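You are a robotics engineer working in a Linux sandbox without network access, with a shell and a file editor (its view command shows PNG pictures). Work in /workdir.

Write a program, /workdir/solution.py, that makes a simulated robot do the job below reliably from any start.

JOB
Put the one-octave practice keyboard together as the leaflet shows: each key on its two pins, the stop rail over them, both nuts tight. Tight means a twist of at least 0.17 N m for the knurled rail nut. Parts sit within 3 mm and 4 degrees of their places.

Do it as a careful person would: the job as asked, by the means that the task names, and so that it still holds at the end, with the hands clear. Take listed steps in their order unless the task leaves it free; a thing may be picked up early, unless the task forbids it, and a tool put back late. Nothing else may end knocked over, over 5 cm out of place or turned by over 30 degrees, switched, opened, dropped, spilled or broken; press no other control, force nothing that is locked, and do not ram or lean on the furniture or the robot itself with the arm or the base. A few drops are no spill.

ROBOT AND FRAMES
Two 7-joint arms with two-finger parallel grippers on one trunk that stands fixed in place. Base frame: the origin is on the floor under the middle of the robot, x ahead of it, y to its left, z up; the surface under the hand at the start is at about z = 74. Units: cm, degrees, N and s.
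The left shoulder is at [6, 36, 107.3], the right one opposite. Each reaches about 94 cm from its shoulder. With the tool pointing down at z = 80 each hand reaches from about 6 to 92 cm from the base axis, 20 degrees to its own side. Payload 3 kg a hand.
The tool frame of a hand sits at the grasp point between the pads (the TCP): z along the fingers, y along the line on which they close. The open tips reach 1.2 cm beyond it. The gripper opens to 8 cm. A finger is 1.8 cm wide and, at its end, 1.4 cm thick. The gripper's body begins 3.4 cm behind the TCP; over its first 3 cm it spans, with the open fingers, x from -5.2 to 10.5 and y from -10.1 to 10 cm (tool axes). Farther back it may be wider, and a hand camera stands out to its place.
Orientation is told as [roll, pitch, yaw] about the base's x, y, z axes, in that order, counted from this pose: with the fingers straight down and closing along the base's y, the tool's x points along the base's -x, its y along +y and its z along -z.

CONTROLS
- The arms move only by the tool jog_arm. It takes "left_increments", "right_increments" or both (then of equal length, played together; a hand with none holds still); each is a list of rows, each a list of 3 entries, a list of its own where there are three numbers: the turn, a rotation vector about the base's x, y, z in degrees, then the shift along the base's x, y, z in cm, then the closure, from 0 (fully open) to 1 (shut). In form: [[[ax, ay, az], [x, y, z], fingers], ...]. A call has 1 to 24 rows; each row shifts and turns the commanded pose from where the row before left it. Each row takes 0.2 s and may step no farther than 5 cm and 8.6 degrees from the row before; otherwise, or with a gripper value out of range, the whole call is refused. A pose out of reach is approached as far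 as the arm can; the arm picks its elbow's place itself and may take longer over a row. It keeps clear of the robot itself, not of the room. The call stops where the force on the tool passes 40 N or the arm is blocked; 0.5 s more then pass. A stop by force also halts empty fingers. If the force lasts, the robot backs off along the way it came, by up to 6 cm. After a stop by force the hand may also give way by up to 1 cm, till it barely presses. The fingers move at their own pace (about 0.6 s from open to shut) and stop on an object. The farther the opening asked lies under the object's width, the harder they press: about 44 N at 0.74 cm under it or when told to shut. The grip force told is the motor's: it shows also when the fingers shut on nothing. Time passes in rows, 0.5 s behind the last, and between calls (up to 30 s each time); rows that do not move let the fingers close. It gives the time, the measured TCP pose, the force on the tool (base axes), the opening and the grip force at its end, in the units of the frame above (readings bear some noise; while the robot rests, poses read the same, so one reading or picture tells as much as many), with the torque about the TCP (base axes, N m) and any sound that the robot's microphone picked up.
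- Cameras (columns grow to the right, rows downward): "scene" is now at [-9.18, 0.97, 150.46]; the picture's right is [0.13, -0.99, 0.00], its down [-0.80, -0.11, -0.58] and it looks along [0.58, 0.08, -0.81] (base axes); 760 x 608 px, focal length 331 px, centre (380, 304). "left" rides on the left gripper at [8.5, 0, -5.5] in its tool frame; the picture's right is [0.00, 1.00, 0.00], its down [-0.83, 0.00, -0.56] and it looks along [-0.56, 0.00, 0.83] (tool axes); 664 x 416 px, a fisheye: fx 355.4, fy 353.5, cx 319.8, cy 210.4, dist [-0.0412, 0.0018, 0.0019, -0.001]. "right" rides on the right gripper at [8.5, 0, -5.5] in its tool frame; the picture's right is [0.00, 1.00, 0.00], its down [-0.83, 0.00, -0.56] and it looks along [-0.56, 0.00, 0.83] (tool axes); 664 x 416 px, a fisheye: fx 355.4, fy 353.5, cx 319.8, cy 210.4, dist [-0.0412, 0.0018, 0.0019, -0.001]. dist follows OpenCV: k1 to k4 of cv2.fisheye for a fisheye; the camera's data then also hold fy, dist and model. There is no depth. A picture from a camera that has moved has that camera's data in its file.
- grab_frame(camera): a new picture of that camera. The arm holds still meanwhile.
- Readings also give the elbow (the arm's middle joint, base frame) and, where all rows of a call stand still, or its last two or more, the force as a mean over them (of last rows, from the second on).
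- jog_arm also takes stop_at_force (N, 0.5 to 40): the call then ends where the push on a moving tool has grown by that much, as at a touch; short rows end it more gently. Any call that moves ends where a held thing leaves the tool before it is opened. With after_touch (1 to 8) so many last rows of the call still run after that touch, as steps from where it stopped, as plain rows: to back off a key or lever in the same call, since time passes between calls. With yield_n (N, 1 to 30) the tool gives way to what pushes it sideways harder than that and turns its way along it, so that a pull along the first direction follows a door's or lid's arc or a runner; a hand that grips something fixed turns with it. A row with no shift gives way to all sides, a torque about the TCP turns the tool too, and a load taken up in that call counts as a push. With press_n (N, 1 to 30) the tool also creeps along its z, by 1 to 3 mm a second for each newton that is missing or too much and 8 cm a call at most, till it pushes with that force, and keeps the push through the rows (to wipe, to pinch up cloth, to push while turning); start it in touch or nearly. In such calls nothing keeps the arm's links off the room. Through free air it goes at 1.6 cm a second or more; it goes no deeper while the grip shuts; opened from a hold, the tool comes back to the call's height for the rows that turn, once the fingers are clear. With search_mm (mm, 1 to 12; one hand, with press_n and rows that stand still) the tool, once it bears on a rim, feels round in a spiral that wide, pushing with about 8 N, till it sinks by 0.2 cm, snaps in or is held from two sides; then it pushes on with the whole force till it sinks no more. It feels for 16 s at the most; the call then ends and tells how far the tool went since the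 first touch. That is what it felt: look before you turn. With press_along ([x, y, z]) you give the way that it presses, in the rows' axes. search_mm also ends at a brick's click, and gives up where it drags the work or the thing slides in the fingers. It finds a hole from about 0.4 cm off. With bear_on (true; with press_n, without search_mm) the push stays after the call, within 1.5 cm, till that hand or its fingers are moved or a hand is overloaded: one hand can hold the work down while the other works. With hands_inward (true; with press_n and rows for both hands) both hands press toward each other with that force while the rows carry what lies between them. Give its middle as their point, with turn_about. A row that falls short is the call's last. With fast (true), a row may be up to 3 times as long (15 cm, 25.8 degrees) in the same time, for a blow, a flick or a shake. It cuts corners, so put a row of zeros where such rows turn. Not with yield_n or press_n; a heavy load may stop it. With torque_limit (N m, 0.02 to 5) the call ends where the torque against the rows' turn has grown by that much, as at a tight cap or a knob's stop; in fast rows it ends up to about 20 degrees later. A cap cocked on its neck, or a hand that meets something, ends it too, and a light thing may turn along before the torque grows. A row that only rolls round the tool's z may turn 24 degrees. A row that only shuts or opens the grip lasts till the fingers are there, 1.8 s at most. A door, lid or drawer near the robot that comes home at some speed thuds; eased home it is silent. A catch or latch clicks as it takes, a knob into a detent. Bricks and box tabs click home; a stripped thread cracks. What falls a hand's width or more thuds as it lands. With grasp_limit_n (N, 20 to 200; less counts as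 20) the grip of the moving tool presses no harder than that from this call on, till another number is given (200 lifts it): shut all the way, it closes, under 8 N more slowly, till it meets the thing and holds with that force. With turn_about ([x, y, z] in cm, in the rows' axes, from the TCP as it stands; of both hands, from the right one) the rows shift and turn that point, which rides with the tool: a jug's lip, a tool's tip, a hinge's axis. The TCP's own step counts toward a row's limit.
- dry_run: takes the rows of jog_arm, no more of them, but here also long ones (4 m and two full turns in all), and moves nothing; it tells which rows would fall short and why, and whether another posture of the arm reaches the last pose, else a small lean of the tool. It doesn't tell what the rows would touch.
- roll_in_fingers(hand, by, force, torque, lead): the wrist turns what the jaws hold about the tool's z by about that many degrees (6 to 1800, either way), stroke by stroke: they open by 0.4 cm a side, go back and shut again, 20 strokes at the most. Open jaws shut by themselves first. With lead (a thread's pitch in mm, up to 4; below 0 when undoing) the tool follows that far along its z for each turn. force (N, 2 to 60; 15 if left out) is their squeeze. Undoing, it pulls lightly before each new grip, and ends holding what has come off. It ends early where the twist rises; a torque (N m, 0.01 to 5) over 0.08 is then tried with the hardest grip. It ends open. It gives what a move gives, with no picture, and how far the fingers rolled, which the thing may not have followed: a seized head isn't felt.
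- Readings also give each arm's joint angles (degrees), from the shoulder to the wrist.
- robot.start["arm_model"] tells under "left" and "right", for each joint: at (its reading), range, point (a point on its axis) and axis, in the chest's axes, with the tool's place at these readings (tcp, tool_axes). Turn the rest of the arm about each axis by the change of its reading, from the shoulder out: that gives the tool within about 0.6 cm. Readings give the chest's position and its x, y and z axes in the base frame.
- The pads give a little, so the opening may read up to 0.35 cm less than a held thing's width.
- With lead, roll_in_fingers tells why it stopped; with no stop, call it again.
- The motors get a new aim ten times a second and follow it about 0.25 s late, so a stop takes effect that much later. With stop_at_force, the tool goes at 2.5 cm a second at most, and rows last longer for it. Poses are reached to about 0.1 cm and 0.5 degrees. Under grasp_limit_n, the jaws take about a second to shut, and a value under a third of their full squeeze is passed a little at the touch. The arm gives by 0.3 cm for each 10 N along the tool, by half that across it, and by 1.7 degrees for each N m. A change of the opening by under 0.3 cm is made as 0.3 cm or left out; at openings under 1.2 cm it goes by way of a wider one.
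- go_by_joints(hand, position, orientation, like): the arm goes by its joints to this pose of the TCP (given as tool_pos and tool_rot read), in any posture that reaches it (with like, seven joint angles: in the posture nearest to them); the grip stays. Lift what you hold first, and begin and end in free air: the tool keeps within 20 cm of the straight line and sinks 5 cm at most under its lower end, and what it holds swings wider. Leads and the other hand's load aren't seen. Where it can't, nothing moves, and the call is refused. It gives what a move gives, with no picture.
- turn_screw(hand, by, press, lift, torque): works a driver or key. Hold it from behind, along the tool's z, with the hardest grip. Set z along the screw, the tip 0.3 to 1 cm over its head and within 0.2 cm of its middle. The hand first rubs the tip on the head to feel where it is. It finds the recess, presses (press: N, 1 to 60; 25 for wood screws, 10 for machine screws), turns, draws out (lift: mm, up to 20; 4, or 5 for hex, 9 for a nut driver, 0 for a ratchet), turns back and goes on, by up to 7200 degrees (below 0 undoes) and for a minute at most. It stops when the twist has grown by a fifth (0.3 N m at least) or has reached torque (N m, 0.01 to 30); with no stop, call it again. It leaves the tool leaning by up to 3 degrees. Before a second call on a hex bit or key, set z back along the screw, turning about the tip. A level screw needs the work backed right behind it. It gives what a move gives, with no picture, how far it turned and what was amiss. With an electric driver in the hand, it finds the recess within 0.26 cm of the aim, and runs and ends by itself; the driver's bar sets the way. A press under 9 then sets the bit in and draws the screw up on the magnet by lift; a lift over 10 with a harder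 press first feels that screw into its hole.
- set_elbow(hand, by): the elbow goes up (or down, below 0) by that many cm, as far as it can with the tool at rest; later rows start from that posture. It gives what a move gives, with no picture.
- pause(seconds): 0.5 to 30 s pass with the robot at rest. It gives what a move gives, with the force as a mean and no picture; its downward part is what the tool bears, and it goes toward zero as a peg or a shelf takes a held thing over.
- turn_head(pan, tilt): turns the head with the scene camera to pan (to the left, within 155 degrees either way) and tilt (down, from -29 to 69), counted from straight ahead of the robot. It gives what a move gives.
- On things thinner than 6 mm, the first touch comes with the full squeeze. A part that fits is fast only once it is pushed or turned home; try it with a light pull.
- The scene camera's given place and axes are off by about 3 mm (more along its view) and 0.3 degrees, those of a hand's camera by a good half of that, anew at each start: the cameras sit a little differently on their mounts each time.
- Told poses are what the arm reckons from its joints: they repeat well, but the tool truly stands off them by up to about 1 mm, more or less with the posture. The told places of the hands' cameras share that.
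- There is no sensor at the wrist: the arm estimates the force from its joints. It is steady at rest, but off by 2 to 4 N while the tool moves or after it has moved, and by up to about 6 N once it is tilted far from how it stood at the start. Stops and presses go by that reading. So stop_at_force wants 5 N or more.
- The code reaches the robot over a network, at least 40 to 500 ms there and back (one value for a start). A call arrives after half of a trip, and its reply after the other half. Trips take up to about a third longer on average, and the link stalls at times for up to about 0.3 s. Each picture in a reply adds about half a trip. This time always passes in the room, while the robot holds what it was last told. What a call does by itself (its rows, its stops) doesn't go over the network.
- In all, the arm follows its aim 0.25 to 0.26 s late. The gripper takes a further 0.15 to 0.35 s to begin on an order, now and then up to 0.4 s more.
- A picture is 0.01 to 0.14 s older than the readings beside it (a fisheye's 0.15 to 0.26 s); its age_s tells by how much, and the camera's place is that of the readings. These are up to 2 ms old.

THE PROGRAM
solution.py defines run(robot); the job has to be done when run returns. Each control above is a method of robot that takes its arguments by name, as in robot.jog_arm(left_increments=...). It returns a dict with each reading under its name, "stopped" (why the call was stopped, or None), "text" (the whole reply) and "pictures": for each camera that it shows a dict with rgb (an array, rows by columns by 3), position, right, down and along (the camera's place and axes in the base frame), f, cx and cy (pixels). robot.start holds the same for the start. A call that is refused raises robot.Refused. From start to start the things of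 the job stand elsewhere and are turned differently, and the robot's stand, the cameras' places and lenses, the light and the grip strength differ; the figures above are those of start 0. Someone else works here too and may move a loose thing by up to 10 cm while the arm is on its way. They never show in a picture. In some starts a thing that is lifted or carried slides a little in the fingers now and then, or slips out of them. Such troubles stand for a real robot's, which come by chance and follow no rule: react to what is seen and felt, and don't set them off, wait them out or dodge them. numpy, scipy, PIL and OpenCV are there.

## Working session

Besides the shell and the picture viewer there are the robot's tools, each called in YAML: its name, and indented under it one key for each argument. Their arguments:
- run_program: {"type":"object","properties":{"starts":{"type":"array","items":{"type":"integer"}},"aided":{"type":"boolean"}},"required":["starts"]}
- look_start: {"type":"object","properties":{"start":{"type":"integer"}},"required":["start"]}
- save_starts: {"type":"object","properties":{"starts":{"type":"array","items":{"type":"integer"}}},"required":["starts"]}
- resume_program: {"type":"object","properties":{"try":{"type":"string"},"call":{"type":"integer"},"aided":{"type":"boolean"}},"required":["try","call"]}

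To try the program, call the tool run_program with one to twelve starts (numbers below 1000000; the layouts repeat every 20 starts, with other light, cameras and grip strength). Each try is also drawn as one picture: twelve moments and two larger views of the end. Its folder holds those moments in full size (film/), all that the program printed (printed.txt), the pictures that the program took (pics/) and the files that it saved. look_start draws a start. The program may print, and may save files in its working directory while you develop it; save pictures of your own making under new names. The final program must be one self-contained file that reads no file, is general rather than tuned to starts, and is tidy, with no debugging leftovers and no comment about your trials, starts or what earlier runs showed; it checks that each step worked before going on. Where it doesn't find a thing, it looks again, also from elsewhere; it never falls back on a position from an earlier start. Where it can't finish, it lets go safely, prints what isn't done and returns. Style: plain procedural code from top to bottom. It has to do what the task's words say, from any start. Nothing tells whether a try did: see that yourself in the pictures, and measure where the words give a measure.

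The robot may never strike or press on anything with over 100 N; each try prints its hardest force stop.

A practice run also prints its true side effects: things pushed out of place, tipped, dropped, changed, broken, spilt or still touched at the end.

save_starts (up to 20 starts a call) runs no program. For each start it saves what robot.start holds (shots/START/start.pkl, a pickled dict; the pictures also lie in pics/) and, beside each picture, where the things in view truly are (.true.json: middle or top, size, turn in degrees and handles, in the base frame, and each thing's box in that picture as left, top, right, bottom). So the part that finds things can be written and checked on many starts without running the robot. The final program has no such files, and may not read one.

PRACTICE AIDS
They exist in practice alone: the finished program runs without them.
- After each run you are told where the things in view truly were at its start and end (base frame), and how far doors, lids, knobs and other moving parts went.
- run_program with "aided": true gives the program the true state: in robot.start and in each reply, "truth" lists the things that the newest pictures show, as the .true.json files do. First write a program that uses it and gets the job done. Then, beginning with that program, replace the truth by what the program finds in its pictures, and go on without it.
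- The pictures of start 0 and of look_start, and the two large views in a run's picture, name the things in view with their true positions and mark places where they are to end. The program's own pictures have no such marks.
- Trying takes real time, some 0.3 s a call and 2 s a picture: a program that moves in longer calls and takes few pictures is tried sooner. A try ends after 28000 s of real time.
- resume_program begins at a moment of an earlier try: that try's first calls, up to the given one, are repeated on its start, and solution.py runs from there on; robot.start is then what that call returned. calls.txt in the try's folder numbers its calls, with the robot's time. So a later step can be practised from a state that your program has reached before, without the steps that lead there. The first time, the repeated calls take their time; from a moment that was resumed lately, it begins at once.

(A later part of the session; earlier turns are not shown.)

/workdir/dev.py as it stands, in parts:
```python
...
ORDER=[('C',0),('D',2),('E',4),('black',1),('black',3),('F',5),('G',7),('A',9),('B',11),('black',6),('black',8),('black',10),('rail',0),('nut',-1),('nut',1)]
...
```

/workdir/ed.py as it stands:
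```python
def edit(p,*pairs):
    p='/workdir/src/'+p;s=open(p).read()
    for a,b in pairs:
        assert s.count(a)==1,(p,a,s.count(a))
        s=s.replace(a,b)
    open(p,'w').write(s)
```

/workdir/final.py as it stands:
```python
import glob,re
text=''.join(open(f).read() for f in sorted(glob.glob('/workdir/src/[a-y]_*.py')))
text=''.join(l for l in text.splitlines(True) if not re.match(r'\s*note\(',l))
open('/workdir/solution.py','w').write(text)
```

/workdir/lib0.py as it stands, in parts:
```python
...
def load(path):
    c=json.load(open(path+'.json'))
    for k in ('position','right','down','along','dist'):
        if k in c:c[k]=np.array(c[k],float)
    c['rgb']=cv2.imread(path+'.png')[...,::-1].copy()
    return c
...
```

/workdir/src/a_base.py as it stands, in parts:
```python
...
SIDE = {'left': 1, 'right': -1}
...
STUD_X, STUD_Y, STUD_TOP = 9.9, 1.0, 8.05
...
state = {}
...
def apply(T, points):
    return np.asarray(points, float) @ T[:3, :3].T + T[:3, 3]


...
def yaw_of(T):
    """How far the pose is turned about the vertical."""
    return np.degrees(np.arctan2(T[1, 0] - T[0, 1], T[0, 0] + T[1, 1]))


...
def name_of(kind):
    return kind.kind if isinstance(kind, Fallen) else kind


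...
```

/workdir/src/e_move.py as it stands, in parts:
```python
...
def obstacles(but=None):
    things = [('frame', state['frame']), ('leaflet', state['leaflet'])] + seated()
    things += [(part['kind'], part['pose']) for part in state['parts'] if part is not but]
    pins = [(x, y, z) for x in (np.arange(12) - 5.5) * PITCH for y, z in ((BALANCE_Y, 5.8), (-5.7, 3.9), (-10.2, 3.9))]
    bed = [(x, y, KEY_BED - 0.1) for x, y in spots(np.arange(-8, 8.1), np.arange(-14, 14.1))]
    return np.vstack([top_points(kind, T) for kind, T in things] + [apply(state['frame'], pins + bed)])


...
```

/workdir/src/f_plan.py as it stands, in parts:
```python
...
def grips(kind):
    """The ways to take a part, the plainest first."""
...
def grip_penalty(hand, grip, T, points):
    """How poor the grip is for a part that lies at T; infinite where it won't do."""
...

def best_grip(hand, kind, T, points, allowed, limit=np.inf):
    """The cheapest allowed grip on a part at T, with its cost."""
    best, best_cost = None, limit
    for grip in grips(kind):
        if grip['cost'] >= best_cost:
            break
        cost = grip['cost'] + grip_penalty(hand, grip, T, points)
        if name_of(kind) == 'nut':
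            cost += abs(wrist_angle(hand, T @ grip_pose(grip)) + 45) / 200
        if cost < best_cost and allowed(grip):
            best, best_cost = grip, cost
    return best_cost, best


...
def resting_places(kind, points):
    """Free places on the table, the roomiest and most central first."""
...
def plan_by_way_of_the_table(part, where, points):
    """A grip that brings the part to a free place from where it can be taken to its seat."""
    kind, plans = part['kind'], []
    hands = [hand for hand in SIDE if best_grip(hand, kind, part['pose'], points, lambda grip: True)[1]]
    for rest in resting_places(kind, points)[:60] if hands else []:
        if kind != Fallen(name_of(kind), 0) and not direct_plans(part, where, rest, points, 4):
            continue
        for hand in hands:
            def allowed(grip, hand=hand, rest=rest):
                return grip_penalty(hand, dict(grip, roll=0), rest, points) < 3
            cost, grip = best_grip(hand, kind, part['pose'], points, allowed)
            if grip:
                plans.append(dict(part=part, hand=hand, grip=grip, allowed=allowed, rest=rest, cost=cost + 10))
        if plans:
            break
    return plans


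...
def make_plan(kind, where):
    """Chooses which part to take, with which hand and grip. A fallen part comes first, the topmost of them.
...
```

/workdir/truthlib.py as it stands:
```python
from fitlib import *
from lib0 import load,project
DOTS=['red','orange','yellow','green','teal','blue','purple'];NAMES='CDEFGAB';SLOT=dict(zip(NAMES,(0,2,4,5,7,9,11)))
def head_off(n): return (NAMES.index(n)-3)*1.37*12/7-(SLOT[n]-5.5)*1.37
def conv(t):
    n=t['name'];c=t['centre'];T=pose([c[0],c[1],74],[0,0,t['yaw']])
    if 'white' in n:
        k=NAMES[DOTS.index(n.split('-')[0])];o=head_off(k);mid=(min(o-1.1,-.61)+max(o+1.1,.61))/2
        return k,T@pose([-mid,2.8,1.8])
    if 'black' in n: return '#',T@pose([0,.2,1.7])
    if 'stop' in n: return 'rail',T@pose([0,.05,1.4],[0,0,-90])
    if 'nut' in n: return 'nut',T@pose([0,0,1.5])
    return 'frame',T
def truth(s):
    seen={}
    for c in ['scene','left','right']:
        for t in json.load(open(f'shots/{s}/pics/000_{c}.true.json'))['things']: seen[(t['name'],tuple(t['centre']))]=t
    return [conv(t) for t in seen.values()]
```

```bash
cd /workdir; diff -r tmp/src_034 src; ls runs/036_start102; cat runs/036_start102/printed.txt | cut -c1-220 | head -80
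```

```text
diff -r tmp/src_034/c_fit.py src/c_fit.py
217a218,230
> 
> 
> def share_met(kind, view, T):
>     """The share of a thing's edges that the view shows just where they should be."""
>     T = inv(eye_of(view)) @ T
>     edges = seen_edges(view, outline(kind), T, kind, ())
>     found, normal, strength = find_edges(view, edges, T, 2)
>     miss = ((pixels(view, apply(T, edges[:, :3])) - found) * normal).sum(1)
>     return np.mean((strength > 2) & (np.abs(miss) < 1.3))
> 
> 
> def by_score(entry):
>     return entry[0]
diff -r tmp/src_034/e_move.py src/e_move.py
265c265
<     route = [start] + max(routes, key=lambda entry: entry[0])[1]
---
>     route = [start] + max(routes, key=by_score)[1]
diff -r tmp/src_034/f_plan.py src/f_plan.py
72c72
<     return min(options, key=lambda option: option[0])[1] if options else None
---
>     return min(options, key=by_score)[1] if options else None
121c121
<     return [T for _, T in sorted(places, key=lambda place: place[0])]
---
>     return [T for _, T in sorted(places, key=by_score)]
diff -r tmp/src_034/g_steps.py src/g_steps.py
157c157,160
<     """Brings the load's pose in the fingers up to date, as it may have slid."""
---
>     """Brings the load's pose in the fingers up to date, as it may have slid or turned.
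> 
>     Several fits are compared, as a gleam can pass for an edge. Those nearest to the last pose are favoured.
>     """
163,165c166
<     free = (0.4, 0.1, 0.15, 0.5, 0.5 if kind == 'nut' else 2, 0.5)
<     tries = [(0, 0, (0.05, 0.03, 0.03, 0.2, 0.3, 0.1), 3)] if 'quality' in load else []
<     tries += [(0, 0, free, 7)]
---
>     firm, free = (0.05, 0.03, 0.03, 0.2, 0.3, 0.1), (0.4, 0.1, 0.15, 0.5, 0.5 if kind == 'nut' else 2, 0.5)
167,173c168,182
<     tries += [(shift, pitch, free, 14) for pitch in pitches for shift in (0, 0.7, -0.7, 1.5, -1.5, 2.5, -2.5)]
<     for shift, pitch, spread, reach in tries:
<         T, quality = fit(kind, [view], tool_in(view), spread, reach, pose((shift, 0, 0), (0, pitch, 0)) @ load['held'])
<         held = inv(tool_in(view)) @ T
<         note('  held q%.2f' % quality, difference(np.eye(4), held @ inv(load['held'])))
<         if quality > 0.58:
<             load.update(held=held, quality=quality)
---
>     rounds = [[(pose(), firm, 3)] * ('measured' in load) + [(pose((0, 0, z)), free, 7) for z in (0, 0.25, -0.25)]]
>     rounds += [[(pose((x, 0, 0), (0, pitch, 0)), free, 14) for x in (0, 0.7, -0.7, 1.5, -1.5, 2.5, -2.5)]
>                for pitch in pitches]
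>     for tries in rounds:
>         fits = []
>         for slip, spread, reach in tries:
>             T, quality = fit(kind, [view], tool_in(view), spread, reach, slip @ load['held'])
>             note('  held q%.2f' % quality, difference(np.eye(4), inv(tool_in(view)) @ T @ inv(load['held'])))
>             if quality > 0.58:
>                 fits.append((share_met(kind, view, T) + 0.12 * (spread is firm) - 0.2 * norm(slip[:3, 3]), T))
>             if quality > 0.9 and spread is firm:
>                 break
>         if fits:
>             T = max(fits, key=by_score)[1]
>             load.update(held=inv(tool_in(view)) @ T, measured=True)
315c324,325
<             return
---
>             if np.ptp(misfit('rail', measure_load(look(hand), load), frame @ seat)[:, 2]) < 1.2:
>                 return
diff -r tmp/src_034/h_fallen.py src/h_fallen.py
167,170d166
< def by_score(lie):
<     return lie[0]
< 
< 
diff -r tmp/src_034/i_job.py src/i_job.py
64c64,65
<     if not (state['placing'] and take_up_again(kind)):
---
>     if state['placing'] and not take_up_again(kind):
>         state['lost'].append({'kind': kind, 'pose': state['frame'] @ state['placing'][1], 'doubt': True})
65a67
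>     if not state['placing']:
arounds.pkl
calls.txt
film
film.png
fits.pkl
log.txt
pics
printed.txt
solution.py
states.pkl
Trying again: the left arm was stopped: stopped in row 4 (left hand): the held thing left the tool; the commanded pose is now the measured one
Trying again: the rail has been moved
Trying again: the left arm was stopped: stopped in row 5 (left hand): the held thing left the tool; the commanded pose is now the measured one
```

```bash
cd /workdir; grep -v "pic \|lean\|ELBOW" runs/036_start102/log.txt | cut -c1-200 | head -60; grep -n "" runs/036_start102/calls.txt | sed -n '1,5p' | cut -c1-200; wc -l runs/036_start102/calls.txt
```

```text
  frame q0.74 [ 0.05  0.05  0.03 -0.   -0.02 -0.17]
  seat q0.63 [-0.09  0.    0.91 -0.35 -0.02  1.71]
  frame q0.74 [ 0.08 -0.02 -0.03 -0.01  0.03 -0.  ]
  seat q0.37 [-0.02 -0.16  0.06  0.21 -0.16  0.21]
  frame q0.63 [ 0.05 -0.02 -0.    0.    0.02 -0.06]
  seat q0.13 [-0.23 -0.15  0.09 -0.01 -0.15 -0.25]
survey [] True True
survey [] True True
  frame q0.76 [-0.11 -0.   -0.01  0.01  0.01 -0.08]
  frame wide q0.76 [-0.12 -0.   -0.01  0.01  0.01 -0.09]
  frame wide q0.76 [-0.12 -0.   -0.01  0.01  0.01 -0.09]
mount right [-0.03  0.09 -0.01  0.04 -0.01  0.34 -0.06  0.09  0.05] 0.6957831325301205
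  bar 0.59 [ 53.51 -12.52  81.52] [-0.06  1.   -0.07]
  bar 0.41 [54.91 -4.78 79.3 ] [-0.06  1.    0.  ]
  bar 0.28 [38.91 -5.01 77.5 ] [0. 1. 0.]
   along [(Fallen(kind='rail', quarters=0), 0.9), (Fallen(kind='rail', quarters=0), 0.91)]
  lies [(Fallen(kind='rail', quarters=0), 0.91)]
  lie Fallen(kind='rail', quarters=0) [53.47 -7.91 82.16] -178 [0.   0.12 0.99]
STOCK [(Fallen(kind='rail', quarters=0), array([53., -8.]))] 1116.1
Fallen(kind='rail', quarters=0) 0 left {'along': 9.0, 'spin': 90.0, 'pitch': 22.0, 'depth': 0.75, 'opening': 3.38, 'cost': 9.6} True None 1116.1
  close Fallen(kind='rail', quarters=0) q0.97 [ 0.09 -0.06  0.01  0.   -1.18  0.29]
  grip {'along': 9.0, 'spin': 90.0, 'pitch': 22.0, 'depth': 0.75, 'opening': 3.38, 'cost': 9.6}
  close Fallen(kind='rail', quarters=0) q0.95 [-0.05  0.09  0.02  0.03  0.19 -0.31]
  at [ 0.01  0.12 -0.01 -0.21  0.26 -0.05]
  gap 1.77
STOP stopped in row 4 (left hand): the held thing left the tool; the commanded pose is now the measured one
TROUBLE the left arm was stopped: stopped in row 4 (left hand): the held thing left the tool; the commanded pose is now the measured one 1174.5
survey [] True True
survey [] True True
  frame q0.23 [-0.06 -0.07 -0.01 -0.    0.    0.07]
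  frame wide q0.18 [ 0.56  0.13 -0.    0.   -0.   -0.37]
  frame wide q0.75 [ 3.05  3.16 -0.03  0.    0.01 16.77]
  bar 0.61 [ 52.77 -12.43  80.8 ] [-0.03 -1.    0.  ]
  bar 0.16 [ 54.33 -14.16  79.3 ] [-0.06 -1.    0.  ]
  bar 0.15 [41.2  -9.99 77.5 ] [ 0.3  -0.95  0.  ]
   along [(Fallen(kind='rail', quarters=0), 0.89), (Fallen(kind='rail', quarters=0), 0.89)]
  lies [(Fallen(kind='rail', quarters=0), 0.89), (Fallen(kind='rail', quarters=0), 0.05)]
  lie Fallen(kind='rail', quarters=0) [ 53.11 -11.16  81.5 ] -3 [-0.01  0.    1.  ]
STOCK [(Fallen(kind='rail', quarters=0), array([ 53., -11.]))] 1262.4
Fallen(kind='rail', quarters=0) 0 left {'along': 9.0, 'spin': -90.0, 'pitch': -8.0, 'depth': 0.95, 'opening': 3.38, 'cost': 4.5} True None 1262.4
  close Fallen(kind='rail', quarters=0) q0.86 [-0.01 -0.04 -0.    0.01 -0.33  0.12]
  grip {'along': 9.0, 'spin': -90.0, 'pitch': -8.0, 'depth': 0.95, 'opening': 3.38, 'cost': 4.5}
  close Fallen(kind='rail', quarters=0) q0.35 [-0.02 -0.07 -0.01 -0.08  0.25 -0.06]
TROUBLE the rail has been moved 1305.3
survey [] True True
survey [] True True
  frame q0.85 [-0.06  0.03 -0.01  0.   -0.   -0.09]
  frame wide q0.85 [-0.06  0.03 -0.01  0.   -0.   -0.09]
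  frame wide q0.85 [-0.06  0.03 -0.01  0.   -0.   -0.09]
  lies [(Fallen(kind='rail', quarters=0), 0.85)]
  lie Fallen(kind='rail', quarters=0) [ 53.11 -11.16  81.49] -3 [-0.02  0.    1.  ]
STOCK [(Fallen(kind='rail', quarters=0), array([ 53., -11.]))] 1390.4
Fallen(kind='rail', quarters=0) 0 right {'along': 9.0, 'spin': 90.0, 'roll': -8.0, 'pitch': 5.0, 'depth': 0.95, 'opening': 3.43, 'cost': 7.5} True None 1390.4
  close Fallen(kind='rail', quarters=0) q0.95 [-0.03 -0.02  0.01  0.   -0.11 -0.07]
  grip {'along': 9.0, 'spin': 90.0, 'roll': -8.0, 'pitch': 5.0, 'depth': 0.95, 'opening': 3.43, 'cost': 7.5}
  close Fallen(kind='rail', quarters=0) q0.95 [-0.02  0.01  0.01 -0.01 -1.22 -0.08]
  at [-0.03 -0.09  0.03 -0.   -0.16  0.45]
  gap 1.77
   found rail 1.00 1.00 [56.97  9.1 ] 107
survey ['rail'] True True
1:1 2.2 s jog_arm
2:2 4.1 s jog_arm
3:3 4.2 s grab_frame
4:4 6.6 s jog_arm
5:5 6.7 s grab_frame
945 runs/036_start102/calls.txt
```

```bash
cd /workdir; cp -r src tmp/src_036; python - <<'E'
from ed import edit
edit('f_plan.py',
('''def best_grip(hand, kind, T, points, allowed, limit=np.inf):
    """The cheapest allowed grip on a part at T, with its cost."""
    best, best_cost = None, limit
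''','''def studs_through(kind, T):
    """Where along a rail at T the studs pass through it."""
    tops = apply(inv(T) @ state['frame'], [(x, STUD_Y, STUD_TOP) for x in (-STUD_X, STUD_X)])
    return [y for x, y, z in tops if name_of(kind) == 'rail' and abs(x) < 0.7 and abs(y) < 11 and z > -1.0]


def best_grip(hand, kind, T, points, allowed, limit=np.inf):
    """The cheapest allowed grip on a part at T, with its cost. A rail on a stud jams unless it is lifted there."""
    best, best_cost, studs = None, limit, studs_through(kind, T)
'''),
('''        cost = grip['cost'] + grip_penalty(hand, grip, T, points)
''','''        cost = grip['cost'] + grip_penalty(hand, grip, T, points)
        if len(studs) == 1:
            cost += abs(grip['along'] - studs[0])
'''),
('''    kind, plans = part['kind'], []
    hands = [hand for hand in SIDE if best_grip(hand, kind, part['pose'], points, lambda grip: True)[1]]
''','''    kind, plans, limit = part['kind'], [], np.inf
    least = {hand: best_grip(hand, kind, part['pose'], points, lambda grip: True)[0] for hand in SIDE}
    hands = [hand for hand in SIDE if least[hand] < np.inf]
'''),
('''            cost, grip = best_grip(hand, kind, part['pose'], points, allowed)
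            if grip:
                plans.append(dict(part=part, hand=hand, grip=grip, allowed=allowed, rest=rest, cost=cost + 10))
        if plans:
            break
''','''            limit, grip = best_grip(hand, kind, part['pose'], points, allowed, limit)
            if grip:
                plans.append(dict(part=part, hand=hand, grip=grip, allowed=allowed, rest=rest, cost=limit + 10))
        if limit < min(least.values()) + 3:
            break
'''))
E
cat dev.py | head -60; cat tmp/t_rec.py; cat t37.py | head -40
```

```text
import sys,glob,json,pickle,time,os
sys.path.insert(0,'/workdir')
import numpy as np,cv2
def build(extra=()):
    fs=sorted(glob.glob('/workdir/src/[a-y]_*.py'))+list(extra)
    return ''.join(open(f).read() for f in fs)
exec(compile(build(),'built','exec'))
import types as _ty
_m=_ty.ModuleType('fallenmod');_m.Fallen=Fallen;sys.modules['fallenmod']=_m;Fallen.__module__='fallenmod'
from lib0 import load
from truthlib import truth
np.set_printoptions(precision=2,suppress=True,linewidth=170)
_d=pickle.load(open('/workdir/shots/0/start.pkl','rb'))
def _tool(r,h):
    T=np.eye(4);T[:3,:3]=Rotation.from_euler('xyz',r[h+'_tool_rot'],degrees=True).as_matrix();T[:3,3]=r[h+'_tool_pos'];return T@DOWN
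state['mount']={h:np.eye(4) for h in SIDE}
state['lens']={h:inv(_tool(_d,h))@camera_pose(_d['pictures'][h]) for h in SIDE}
def lv(f,gap=8):
    f=f[:-4] if f.endswith('.png') else f
    v=make_view(load(f),f.split('_')[-1],gap);v['name']=f;return v
def survey_views(d): return [lv(f) for f in sorted(glob.glob(d+'/pics/0*_*t.png')) if '000_' not in f][:8]
def note(*a): pass
ORDER=[('C',0),('D',2),('E',4),('black',1),('black',3),('F',5),('G',7),('A',9),('B',11),('black',6),('black',8),('black',10),('rail',0),('nut',-1),('nut',1)]
state['fitted']=[];state['blocked']=[]
def fits(run):
    out=[]
    with open(run+'/fits.pkl','rb') as f:
        while True:
            try: out.append(pickle.load(f))
            except EOFError: return out
def pics(run): return [None]+[f for f in sorted(glob.glob(run+'/pics/*_*t.png'),key=lambda f:int(os.path.basename(f).split('_')[0])) if '/000_' not in f]
def fview(run,f):
    state['fitted']=f['fitted'];state['mount']=f['mount'];state['lens']=f['lens'];return lv(pics(run)[f['n']],f['gap'])
def overlay(v,items,sc=2,gamma=.7):
    im=cv2.resize((255*(v['rgb'][...,::-1]/255)**gamma).astype(np.uint8),None,fx=sc,fy=sc,interpolation=cv2.INTER_CUBIC)
    for kind,Tw,covers in items:
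        T=inv(eye_of(v))@Tw;e=seen_edges(v,outline(kind),T,kind,covers)
        if len(e)==0: continue
        f,n,c=find_edges(v,e,T,2);uv=pixels(v,apply(T,e[:,:3]));m=((uv-f)*n).sum(1)
        for p,mm,cc in zip(uv,m,c):
            cv2.circle(im,tuple(np.rint(((p+.5)*sc-.5)*16).astype(int)),20,(0,255,0) if cc>2 and abs(mm)<1.3 else (0,0,255) if cc>2 else (255,128,0),-1,cv2.LINE_AA,4)
    return im

def test():
    del STEPS[13:]
    assemble();clear_hand()
from dev import *
import collections
# new measure_load against the recorded result
cnt=collections.Counter();D=collections.defaultdict(list)
for run in sorted(glob.glob('runs/'+sys.argv[1])):
    if not os.path.exists(run+'/fits.pkl'): continue
    P=pics(run);seen=set()
    for f in fits(run):
        k=f['kind']
        if isinstance(k,Fallen) or k=='frame' or f['n'] in seen: continue
        sp=tuple(f['spread']);free=(0.4,0.1,0.15,0.5,0.5 if k=='nut' else 2,0.5)
        if sp==(0.05,0.03,0.03,0.2,0.3,0.1): mode='tight'
        elif sp==free and f['reach']==7: mode='first'
        else: continue
        seen.add(f['n'])
        if f['q']<=.58 or (mode=='tight' and f['q']>.9): continue
        state['fitted']=f['fitted'];state['mount']=f['mount'];state['lens']=f['lens'];v=lv(P[f['n']],f['gap'])
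        load=dict(kind=k,held=f['inner'])
        if mode=='tight': load['measured']=True
        m0=share_met(k,v,f['T']);T=measure_load(dict(v),load);d=misfit(k,T,f['T']);cnt[mode]+=1
        D[mode,k if k in('nut','rail','black') else 'white'].append(np.abs(d).max(0))
        if (np.abs(d)>(.08,.1,.3)).any(): print(run[5:],f['n'],mode,k,'met %.2f->%.2f'%(m0,share_met(k,v,T)),d.ravel(),flush=True)
for k,d in D.items(): print(k,len(d),np.percentile(d,90,axis=0))
```

```bash
cd /workdir; cat > t39.py <<'E'
from dev import *
def states(run):
    out=[]
    with open(run+'/states.pkl','rb') as f:
        while True:
            try: out.append(pickle.load(f))
            except EOFError: return out
for run in sorted(glob.glob('runs/'+sys.argv[1])):
    if not os.path.exists(run+'/states.pkl'): continue
    for i,s in enumerate(states(run)):
        if not s.get('surveyed') or len(s['fitted'])>=15 or s.get('placing'): continue
        state.update(s);k,w=ORDER[len(s['fitted'])];t=time.time()
        try: p=make_plan(k,w)
        except Trouble as e: print(run,i,e);continue
        if p.get('rest') is not None or 'shift' in p:
            print(run[5:],i,p['part']['kind'],p['hand'],{a:round(float(v),2) for a,v in p['grip'].items() if v},round(p['cost'],1),p['rest'][:2,3] if 'rest' in p else 'drag',studs_through(p['part']['kind'],p['part']['pose']),'%.1fs'%(time.time()-t),flush=True)
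E
python t39.py '036*'; timeout 500 python t39.py '03[0-3]*'
```

```text
036_start102 1 Fallen(kind='rail', quarters=0) left {'along': -9.0, 'spin': 90.0, 'depth': 0.95, 'opening': 3.38, 'cost': 3.9} 14.6 [51. 15.] [np.float64(-9.68189376070222)] 136.2s
036_start102 3 Fallen(kind='rail', quarters=0) left {'along': 9.0, 'spin': -90.0, 'depth': 0.95, 'opening': 3.38, 'cost': 1.5} 12.3 [51. 12.] [np.float64(9.810336918857256)] 133.1s
036_start102 5 Fallen(kind='rail', quarters=0) right {'along': 9.0, 'spin': 90.0, 'depth': 0.95, 'opening': 3.38, 'cost': 1.5} 12.4 [51. 12.] [np.float64(9.889262963291085)] 155.2s
030_start30 6 Fallen(kind='black', quarters=1) left {'along': -2.0, 'spin': 90.0, 'roll': -36.0, 'depth': 0.75, 'opening': 3.64, 'cost': 16.4} 26.4 [57. 30.] [] 34.1s
030_start30 26 nut right {'spin': 90.0, 'pitch': -15.0, 'depth': 0.95, 'opening': 3.6, 'cost': 4.75} 15.8 [51. 15.] [] 45.5s
Still running in the background as job /tmp/bash_jobs.1000/d105bc7fef5f (pid 12454).
```

```bash
cd /workdir; sleep 5; kill -- -$(cat /tmp/bash_jobs.1000/d105bc7fef5f/pid); cat /tmp/bash_jobs.1000/d105bc7fef5f/stdout | cut -c1-200; cat > t40.py <<'E'
from dev import *
import cProfile,pstats
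def states(run):
    out=[]
    with open(run+'/states.pkl','rb') as f:
        while True:
            try: out.append(pickle.load(f))
            except EOFError: return out
s=states('runs/036_start102')[1];state.update(s)
part=state['parts'][0];pts=obstacles(part);print(len(pts))
t=time.time();R=resting_places(part['kind'],pts);print(time.time()-t,[(r[:2,3].round(),round(yaw_of(r))) for r in R[:20]])
for h in SIDE:
    t=time.time();print(best_grip(h,part['kind'],part['pose'],pts,lambda g:True),time.time()-t)
print(len(grips(part['kind'])))
g=grips(part['kind'])
cProfile.run("[grip_penalty('left',x,part['pose'],pts) for x in g[:500]]",'tmp/prof');pstats.Stats('tmp/prof').sort_stats('cumtime').print_stats(14)
E
python t40.py
```

```text
036_start102 1 Fallen(kind='rail', quarters=0) left {'along': -9.0, 'spin': 90.0, 'depth': 0.95, 'opening': 3.38, 'cost': 3.9} 14.6 [51. 15.] [np.float64(-9.68189376070222)] 136.2s
036_start102 3 Fallen(kind='rail', quarters=0) left {'along': 9.0, 'spin': -90.0, 'depth': 0.95, 'opening': 3.38, 'cost': 1.5} 12.3 [51. 12.] [np.float64(9.810336918857256)] 133.1s
036_start102 5 Fallen(kind='rail', quarters=0) right {'along': 9.0, 'spin': 90.0, 'depth': 0.95, 'opening': 3.38, 'cost': 1.5} 12.4 [51. 12.] [np.float64(9.889262963291085)] 155.2s
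030_start30 6 Fallen(kind='black', quarters=1) left {'along': -2.0, 'spin': 90.0, 'roll': -36.0, 'depth': 0.75, 'opening': 3.64, 'cost': 16.4} 26.4 [57. 30.] [] 34.1s
030_start30 26 nut right {'spin': 90.0, 'pitch': -15.0, 'depth': 0.95, 'opening': 3.6, 'cost': 4.75} 15.8 [51. 15.] [] 45.5s
4027
1.1056716442108154 [(array([51., 12.]), -89), (array([54., 12.]), -89), (array([48., 12.]), -89), (array([57., 12.]), -89), (array([60., 12.]), -89), (array([51., 15.]), -89), (array([54., 15.]), -89), (array([48., 15.]), -89), (array([57., 15.]), -89), (array([63., 12.]), -89), (array([60., 15.]), -89), (array([51., 18.]), -89), (array([54., 18.]), -89), (array([48., 18.]), -89), (array([63., 15.]), -89), (array([57., 18.]), -89), (array([60., 18.]), -89), (array([51.,  9.]), -89), (array([48.,  9.]), -89), (array([51., 21.]), -89)]
(np.float64(4.58189376070222), {'along': np.float64(-9.0), 'spin': 90, 'roll': 0, 'pitch': 0, 'depth': 0.95, 'opening': 3.38, 'cost': np.float64(3.9)}) 0.5068247318267822
(np.float64(4.58189376070222), {'along': np.float64(-9.0), 'spin': -90, 'roll': 0, 'pitch': 0, 'depth': 0.95, 'opening': 3.38, 'cost': np.float64(3.9)}) 0.42825889587402344
7068
Thu Dec 31 08:52:09 2026    tmp/prof

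         61842 function calls in 0.917 seconds

   Ordered by: cumulative time
   List reduced from 67 to 14 due to restriction <14>

   ncalls  tottime  percall  cumtime  percall filename:lineno(function)
        1    0.000    0.000    0.917    0.917 {built-in method builtins.exec}
        1    0.001    0.001    0.917    0.917 <string>:1(<module>)
      500    0.025    0.000    0.916    0.002 built:965(grip_penalty)
      251    0.282    0.001    0.734    0.003 built:868(clearance)
     2757    0.375    0.000    0.375    0.000 {method 'reduce' of 'numpy.ufunc' objects}
      502    0.001    0.000    0.237    0.000 {method 'max' of 'numpy.ndarray' objects}
     1000    0.009    0.000    0.059    0.000 built:737(spare_reach)
     2502    0.045    0.000    0.047    0.000 built:71(apply)
     1000    0.006    0.000    0.042    0.000 built:726(wrist_angle)
     2500    0.032    0.000    0.041    0.000 built:60(pose)
      500    0.006    0.000    0.040    0.000 built:932(grip_pose)
      251    0.001    0.000    0.038    0.000 built:885(lowest)
```

```bash
cd /workdir; python - <<'E'
from ed import edit
edit('f_plan.py',
('''    kind, plans, limit = part['kind'], [], np.inf
''','''    kind, plans = part['kind'], []
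'''),
('''    for rest in resting_places(kind, points)[:60] if hands else []:
''','''    for slack, rest in itertools.product((3, np.inf), resting_places(kind, points)[:60] if hands else []):
'''),
('''            limit, grip = best_grip(hand, kind, part['pose'], points, allowed, limit)
            if grip:
                plans.append(dict(part=part, hand=hand, grip=grip, allowed=allowed, rest=rest, cost=limit + 10))
        if limit < min(least.values()) + 3:
            break
''','''            cost, grip = best_grip(hand, kind, part['pose'], points, allowed, min(least.values()) + slack)
            if grip:
                plans.append(dict(part=part, hand=hand, grip=grip, allowed=allowed, rest=rest, cost=cost + 10))
        if plans:
            break
'''))
E
(timeout 400 python t39.py '036*' > tmp/o1.txt; timeout 300 python t39.py '03[1-5]*' >> tmp/o1.txt ) & timeout 520 python t39.py '030*'; wait; cat tmp/o1.txt
```

```text
030_start30 6 Fallen(kind='black', quarters=1) left {'along': -2.0, 'spin': 90.0, 'roll': -36.0, 'depth': 0.75, 'opening': 3.64, 'cost': 16.4} 26.4 [57. 30.] [] 48.1s
030_start30 26 nut right {'spin': 90.0, 'pitch': -15.0, 'depth': 0.95, 'opening': 3.6, 'cost': 4.75} 15.8 [51. 15.] [] 67.4s
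036_start102 1 Fallen(kind='rail', quarters=0) left {'along': -9.0, 'spin': 90.0, 'depth': 0.95, 'opening': 3.38, 'cost': 3.9} 14.6 [51. 15.] [np.float64(-9.68189376070222)] 72.5s
036_start102 3 Fallen(kind='rail', quarters=0) left {'along': 9.0, 'spin': -90.0, 'depth': 0.95, 'opening': 3.38, 'cost': 1.5} 12.3 [51. 12.] [np.float64(9.810336918857256)] 47.7s
036_start102 5 Fallen(kind='rail', quarters=0) right {'along': 9.0, 'spin': 90.0, 'depth': 0.95, 'opening': 3.38, 'cost': 1.5} 12.4 [51. 12.] [np.float64(9.889262963291085)] 55.9s
032_start31 0 A left {'along': 4.0, 'spin': 180.0, 'pitch': 10.0} 22 drag [] 20.6s
```

```bash
cd /workdir; python t38.py placed tmp/t_rec.py && python -m py_compile solution.py && echo ok
```

```text
ok
```

resume_program:
  try: "034_start102"
  call: 626

```text
start 102: the program ran to its end; ended at 1234 s after 138 calls; force stops 0; side effects: none; picture: runs/037_start102/film.png
truly, at the start (base frame, cm): keyboard frame middle [52.1, -8.0, 78.0], turned -89.0 degrees; yellow-dotted white key middle [51.3, 7.9, 74.9], turned -90.0 degrees; black key middle [58.1, 13.4, 75.4], turned -94.0 degrees; blue-dotted white key middle [51.5, 19.8, 74.9], turned -92.0 degrees; red-dotted white key middle [51.3, 25.7, 74.9], turned -87.0 degrees; black key middle [52.1, 29.8, 75.4], turned -90.0 degrees; green-dotted white key middle [49.8, 34.8, 74.9], turned -89.0 degrees; black key middle [72.7, -17.9, 75.4], turned 163.0 degrees; purple-dotted white key middle [53.2, -23.9, 74.9], turned -95.0 degrees; black key middle [47.0, -56.2, 75.4], turned 72.0 degrees; orange-dotted white key middle [51.2, -41.6, 74.9], turned -92.0 degrees; black key middle [56.2, -33.6, 75.4], turned -109.0 degrees; teal-dotted white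 key middle [56.6, -48.0, 74.9], turned -86.0 degrees; key stop rail middle [57.9, 42.2, 74.7], turned 169.0 degrees; knurled rail nut middle [74.6, 8.3, 74.7], turned -22.0 degrees; knurled rail nut middle [72.7, -35.5, 74.7], turned -12.0 degrees
truly, at the end (base frame, cm): keyboard frame middle [52.1, -8.1, 78.0], turned -89.0 degrees; yellow-dotted white key middle [52.4, -5.8, 78.2], turned -89.0 degrees; black key middle [55.2, -11.5, 78.7], turned -89.0 degrees; blue-dotted white key middle [52.6, -12.8, 78.2], turned -89.0 degrees; red-dotted white key middle [52.4, -1.1, 78.2], turned -89.0 degrees; black key middle [55.2, -8.7, 78.7], turned -89.0 degrees; green-dotted white key middle [52.5, -8.0, 78.2], turned -89.0 degrees; black key middle [55.3, -14.2, 78.7], turned -89.0 degrees; purple-dotted white key middle [52.6, -15.1, 78.2], turned -89.0 degrees; black key middle [55.1, -1.9, 78.7], turned -89.0 degrees; orange-dotted white key middle [52.5, -3.4, 78.2], turned -89.0 degrees; black key middle [55.1, -4.6, 78.7], turned -89.0 degrees; teal-dotted white key middle [52.6, -10.4, 78.2], turned -89.0 degrees; key stop rail middle [53.1, -8.1, 80.0], turned -89.0 degrees; knurled rail nut middle [74.6, 8.3, 74.7], turned -22.0 degrees; knurled rail nut middle [72.7, -35.5, 74.7], turned -12.0 degrees
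```

```bash
cd /workdir; grep -v "pic \|lean\|ELBOW" runs/037_start102/log.txt | cut -c1-160 | sed -n '18,60p'; python final.py; python -m py_compile solution.py && awk 'length>120' solution.py; grep -n "note\|open(\|pickle\|truth" solution.py; wc -l solution.py; python -m pyflakes solution.py 2>&1 | head; cp solution.py tmp/solution_038.py; rm -rf tmp/src_038; cp -r src tmp/src_038; md5sum solution.py
```

```text
   along [(Fallen(kind='rail', quarters=0), 0.21), (Fallen(kind='rail', quarters=0), 0.22)]
   along [(Fallen(kind='rail', quarters=0), 0.48), (Fallen(kind='rail', quarters=0), 0.48)]
   along [(Fallen(kind='rail', quarters=-1), 0.0), (Fallen(kind='rail', quarters=2), 0.0)]
   along [(Fallen(kind='rail', quarters=2), 0.14), (Fallen(kind='rail', quarters=0), 0.15)]
   along [(Fallen(kind='rail', quarters=-1), 0.35), (Fallen(kind='rail', quarters=1), 0.41)]
   along [(Fallen(kind='rail', quarters=0), 0.14), (Fallen(kind='rail', quarters=1), 0.2)]
   along [(Fallen(kind='rail', quarters=2), 0.17), (Fallen(kind='rail', quarters=2), 0.17)]
   along [(Fallen(kind='rail', quarters=0), 0.62), (Fallen(kind='rail', quarters=0), 0.63)]
  lies [(Fallen(kind='rail', quarters=0), 0.63), (Fallen(kind='rail', quarters=0), 0.48), (Fallen(kind='rail', quarters=0), 0.41), (Fallen(kind='rail', quarters
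  lie Fallen(kind='rail', quarters=0) [53.78 -8.03 80.32] -177 [ 0.08 -0.05  1.  ]
STOCK [(Fallen(kind='rail', quarters=0), array([54., -8.]))] 1077.7
Fallen(kind='rail', quarters=0) 0 right {'along': -9.0, 'spin': -90.0, 'depth': 0.95, 'opening': 3.38, 'cost': 3.9} True None 1077.7
  close Fallen(kind='rail', quarters=0) q0.78 [ 0.13  0.01 -0.    0.   -0.36 -0.01]
  grip {'along': -9.0, 'spin': -90.0, 'depth': 0.95, 'opening': 3.38, 'cost': 3.9}
  close Fallen(kind='rail', quarters=0) q0.44 [ 0.05  0.01 -0.   -0.    0.06 -0.18]
  at [-0.03  0.04 -0.03  0.06  0.18 -0.32]
  gap 1.77
   found rail 1.00 1.00 [51.24 15.11] 92
survey ['rail'] True True
  frame q1.00 [-0.01  0.   -0.01  0.    0.02 -0.07]
  frame wide q0.99 [-0.01  0.   -0.01  0.    0.02 -0.07]
  frame wide q0.99 [-0.01  0.   -0.01  0.    0.02 -0.08]
  lies [(Fallen(kind='rail', quarters=0), 0.88)]
  lie Fallen(kind='rail', quarters=0) [51.26 15.06 75.28] -88 [-0.  0.  1.]
STOCK [('rail', array([51., 15.]))] 1189.6
rail 0 left {'along': -4.0, 'spin': 90.0, 'depth': 0.95, 'opening': 2.78} False None 1189.6
  close rail q1.00 [-0.03 -0.   -0.   -0.29  0.   -0.1 ]
  grip {'along': -4.0, 'spin': 90.0, 'depth': 0.95, 'opening': 2.78}
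  close rail q1.00 [-0.02  0.01 -0.01  0.08 -0.   -0.01]
  at [ 0.   -0.01 -0.05  0.1  -0.   -0.33]
  gap 1.74
  held q1.00 [ 0.02  0.04 -0.02  0.01  0.04  0.15]
  held q1.00 [0.02 0.04 0.01 0.01 0.25 0.15]
  held q1.00 [ 0.02  0.04 -0.04  0.02 -0.17  0.15]
  held q0.95 [ 0.   -0.   -0.01  0.    0.04 -0.04]
  held q0.95 [-0.   -0.   -0.    0.   -0.04 -0.  ]
  frame q0.90 [ 0.1  -0.08  0.03 -0.02  0.01  0.12]
   line [-2.67  0.04  0.97 -2.52  0.01 -0.01]
   line [ 0.03 -0.06  0.04 -0.02 -0.06  0.06]
   line [ 0.02 -0.07  0.03 -0.04 -0.07  0.05]
   line [-0.02  0.03 -0.04 -0.04  0.03  0.05]
  held q1.00 [ 0.01 -0.   -0.    0.    0.01 -0.05]
  in [-0.01  0.02 -0.03 -0.08  0.02  0.02] [1.2, -2.8, -2.9]
1869:    """Lays what the working hand holds back on the table, or notes where it was lost, and draws the hand away."""
1919 solution.py
python3.13: No module named pyflakes
b1ceaf973c699bb13f9c2fd4a4ccbd63  solution.py
```

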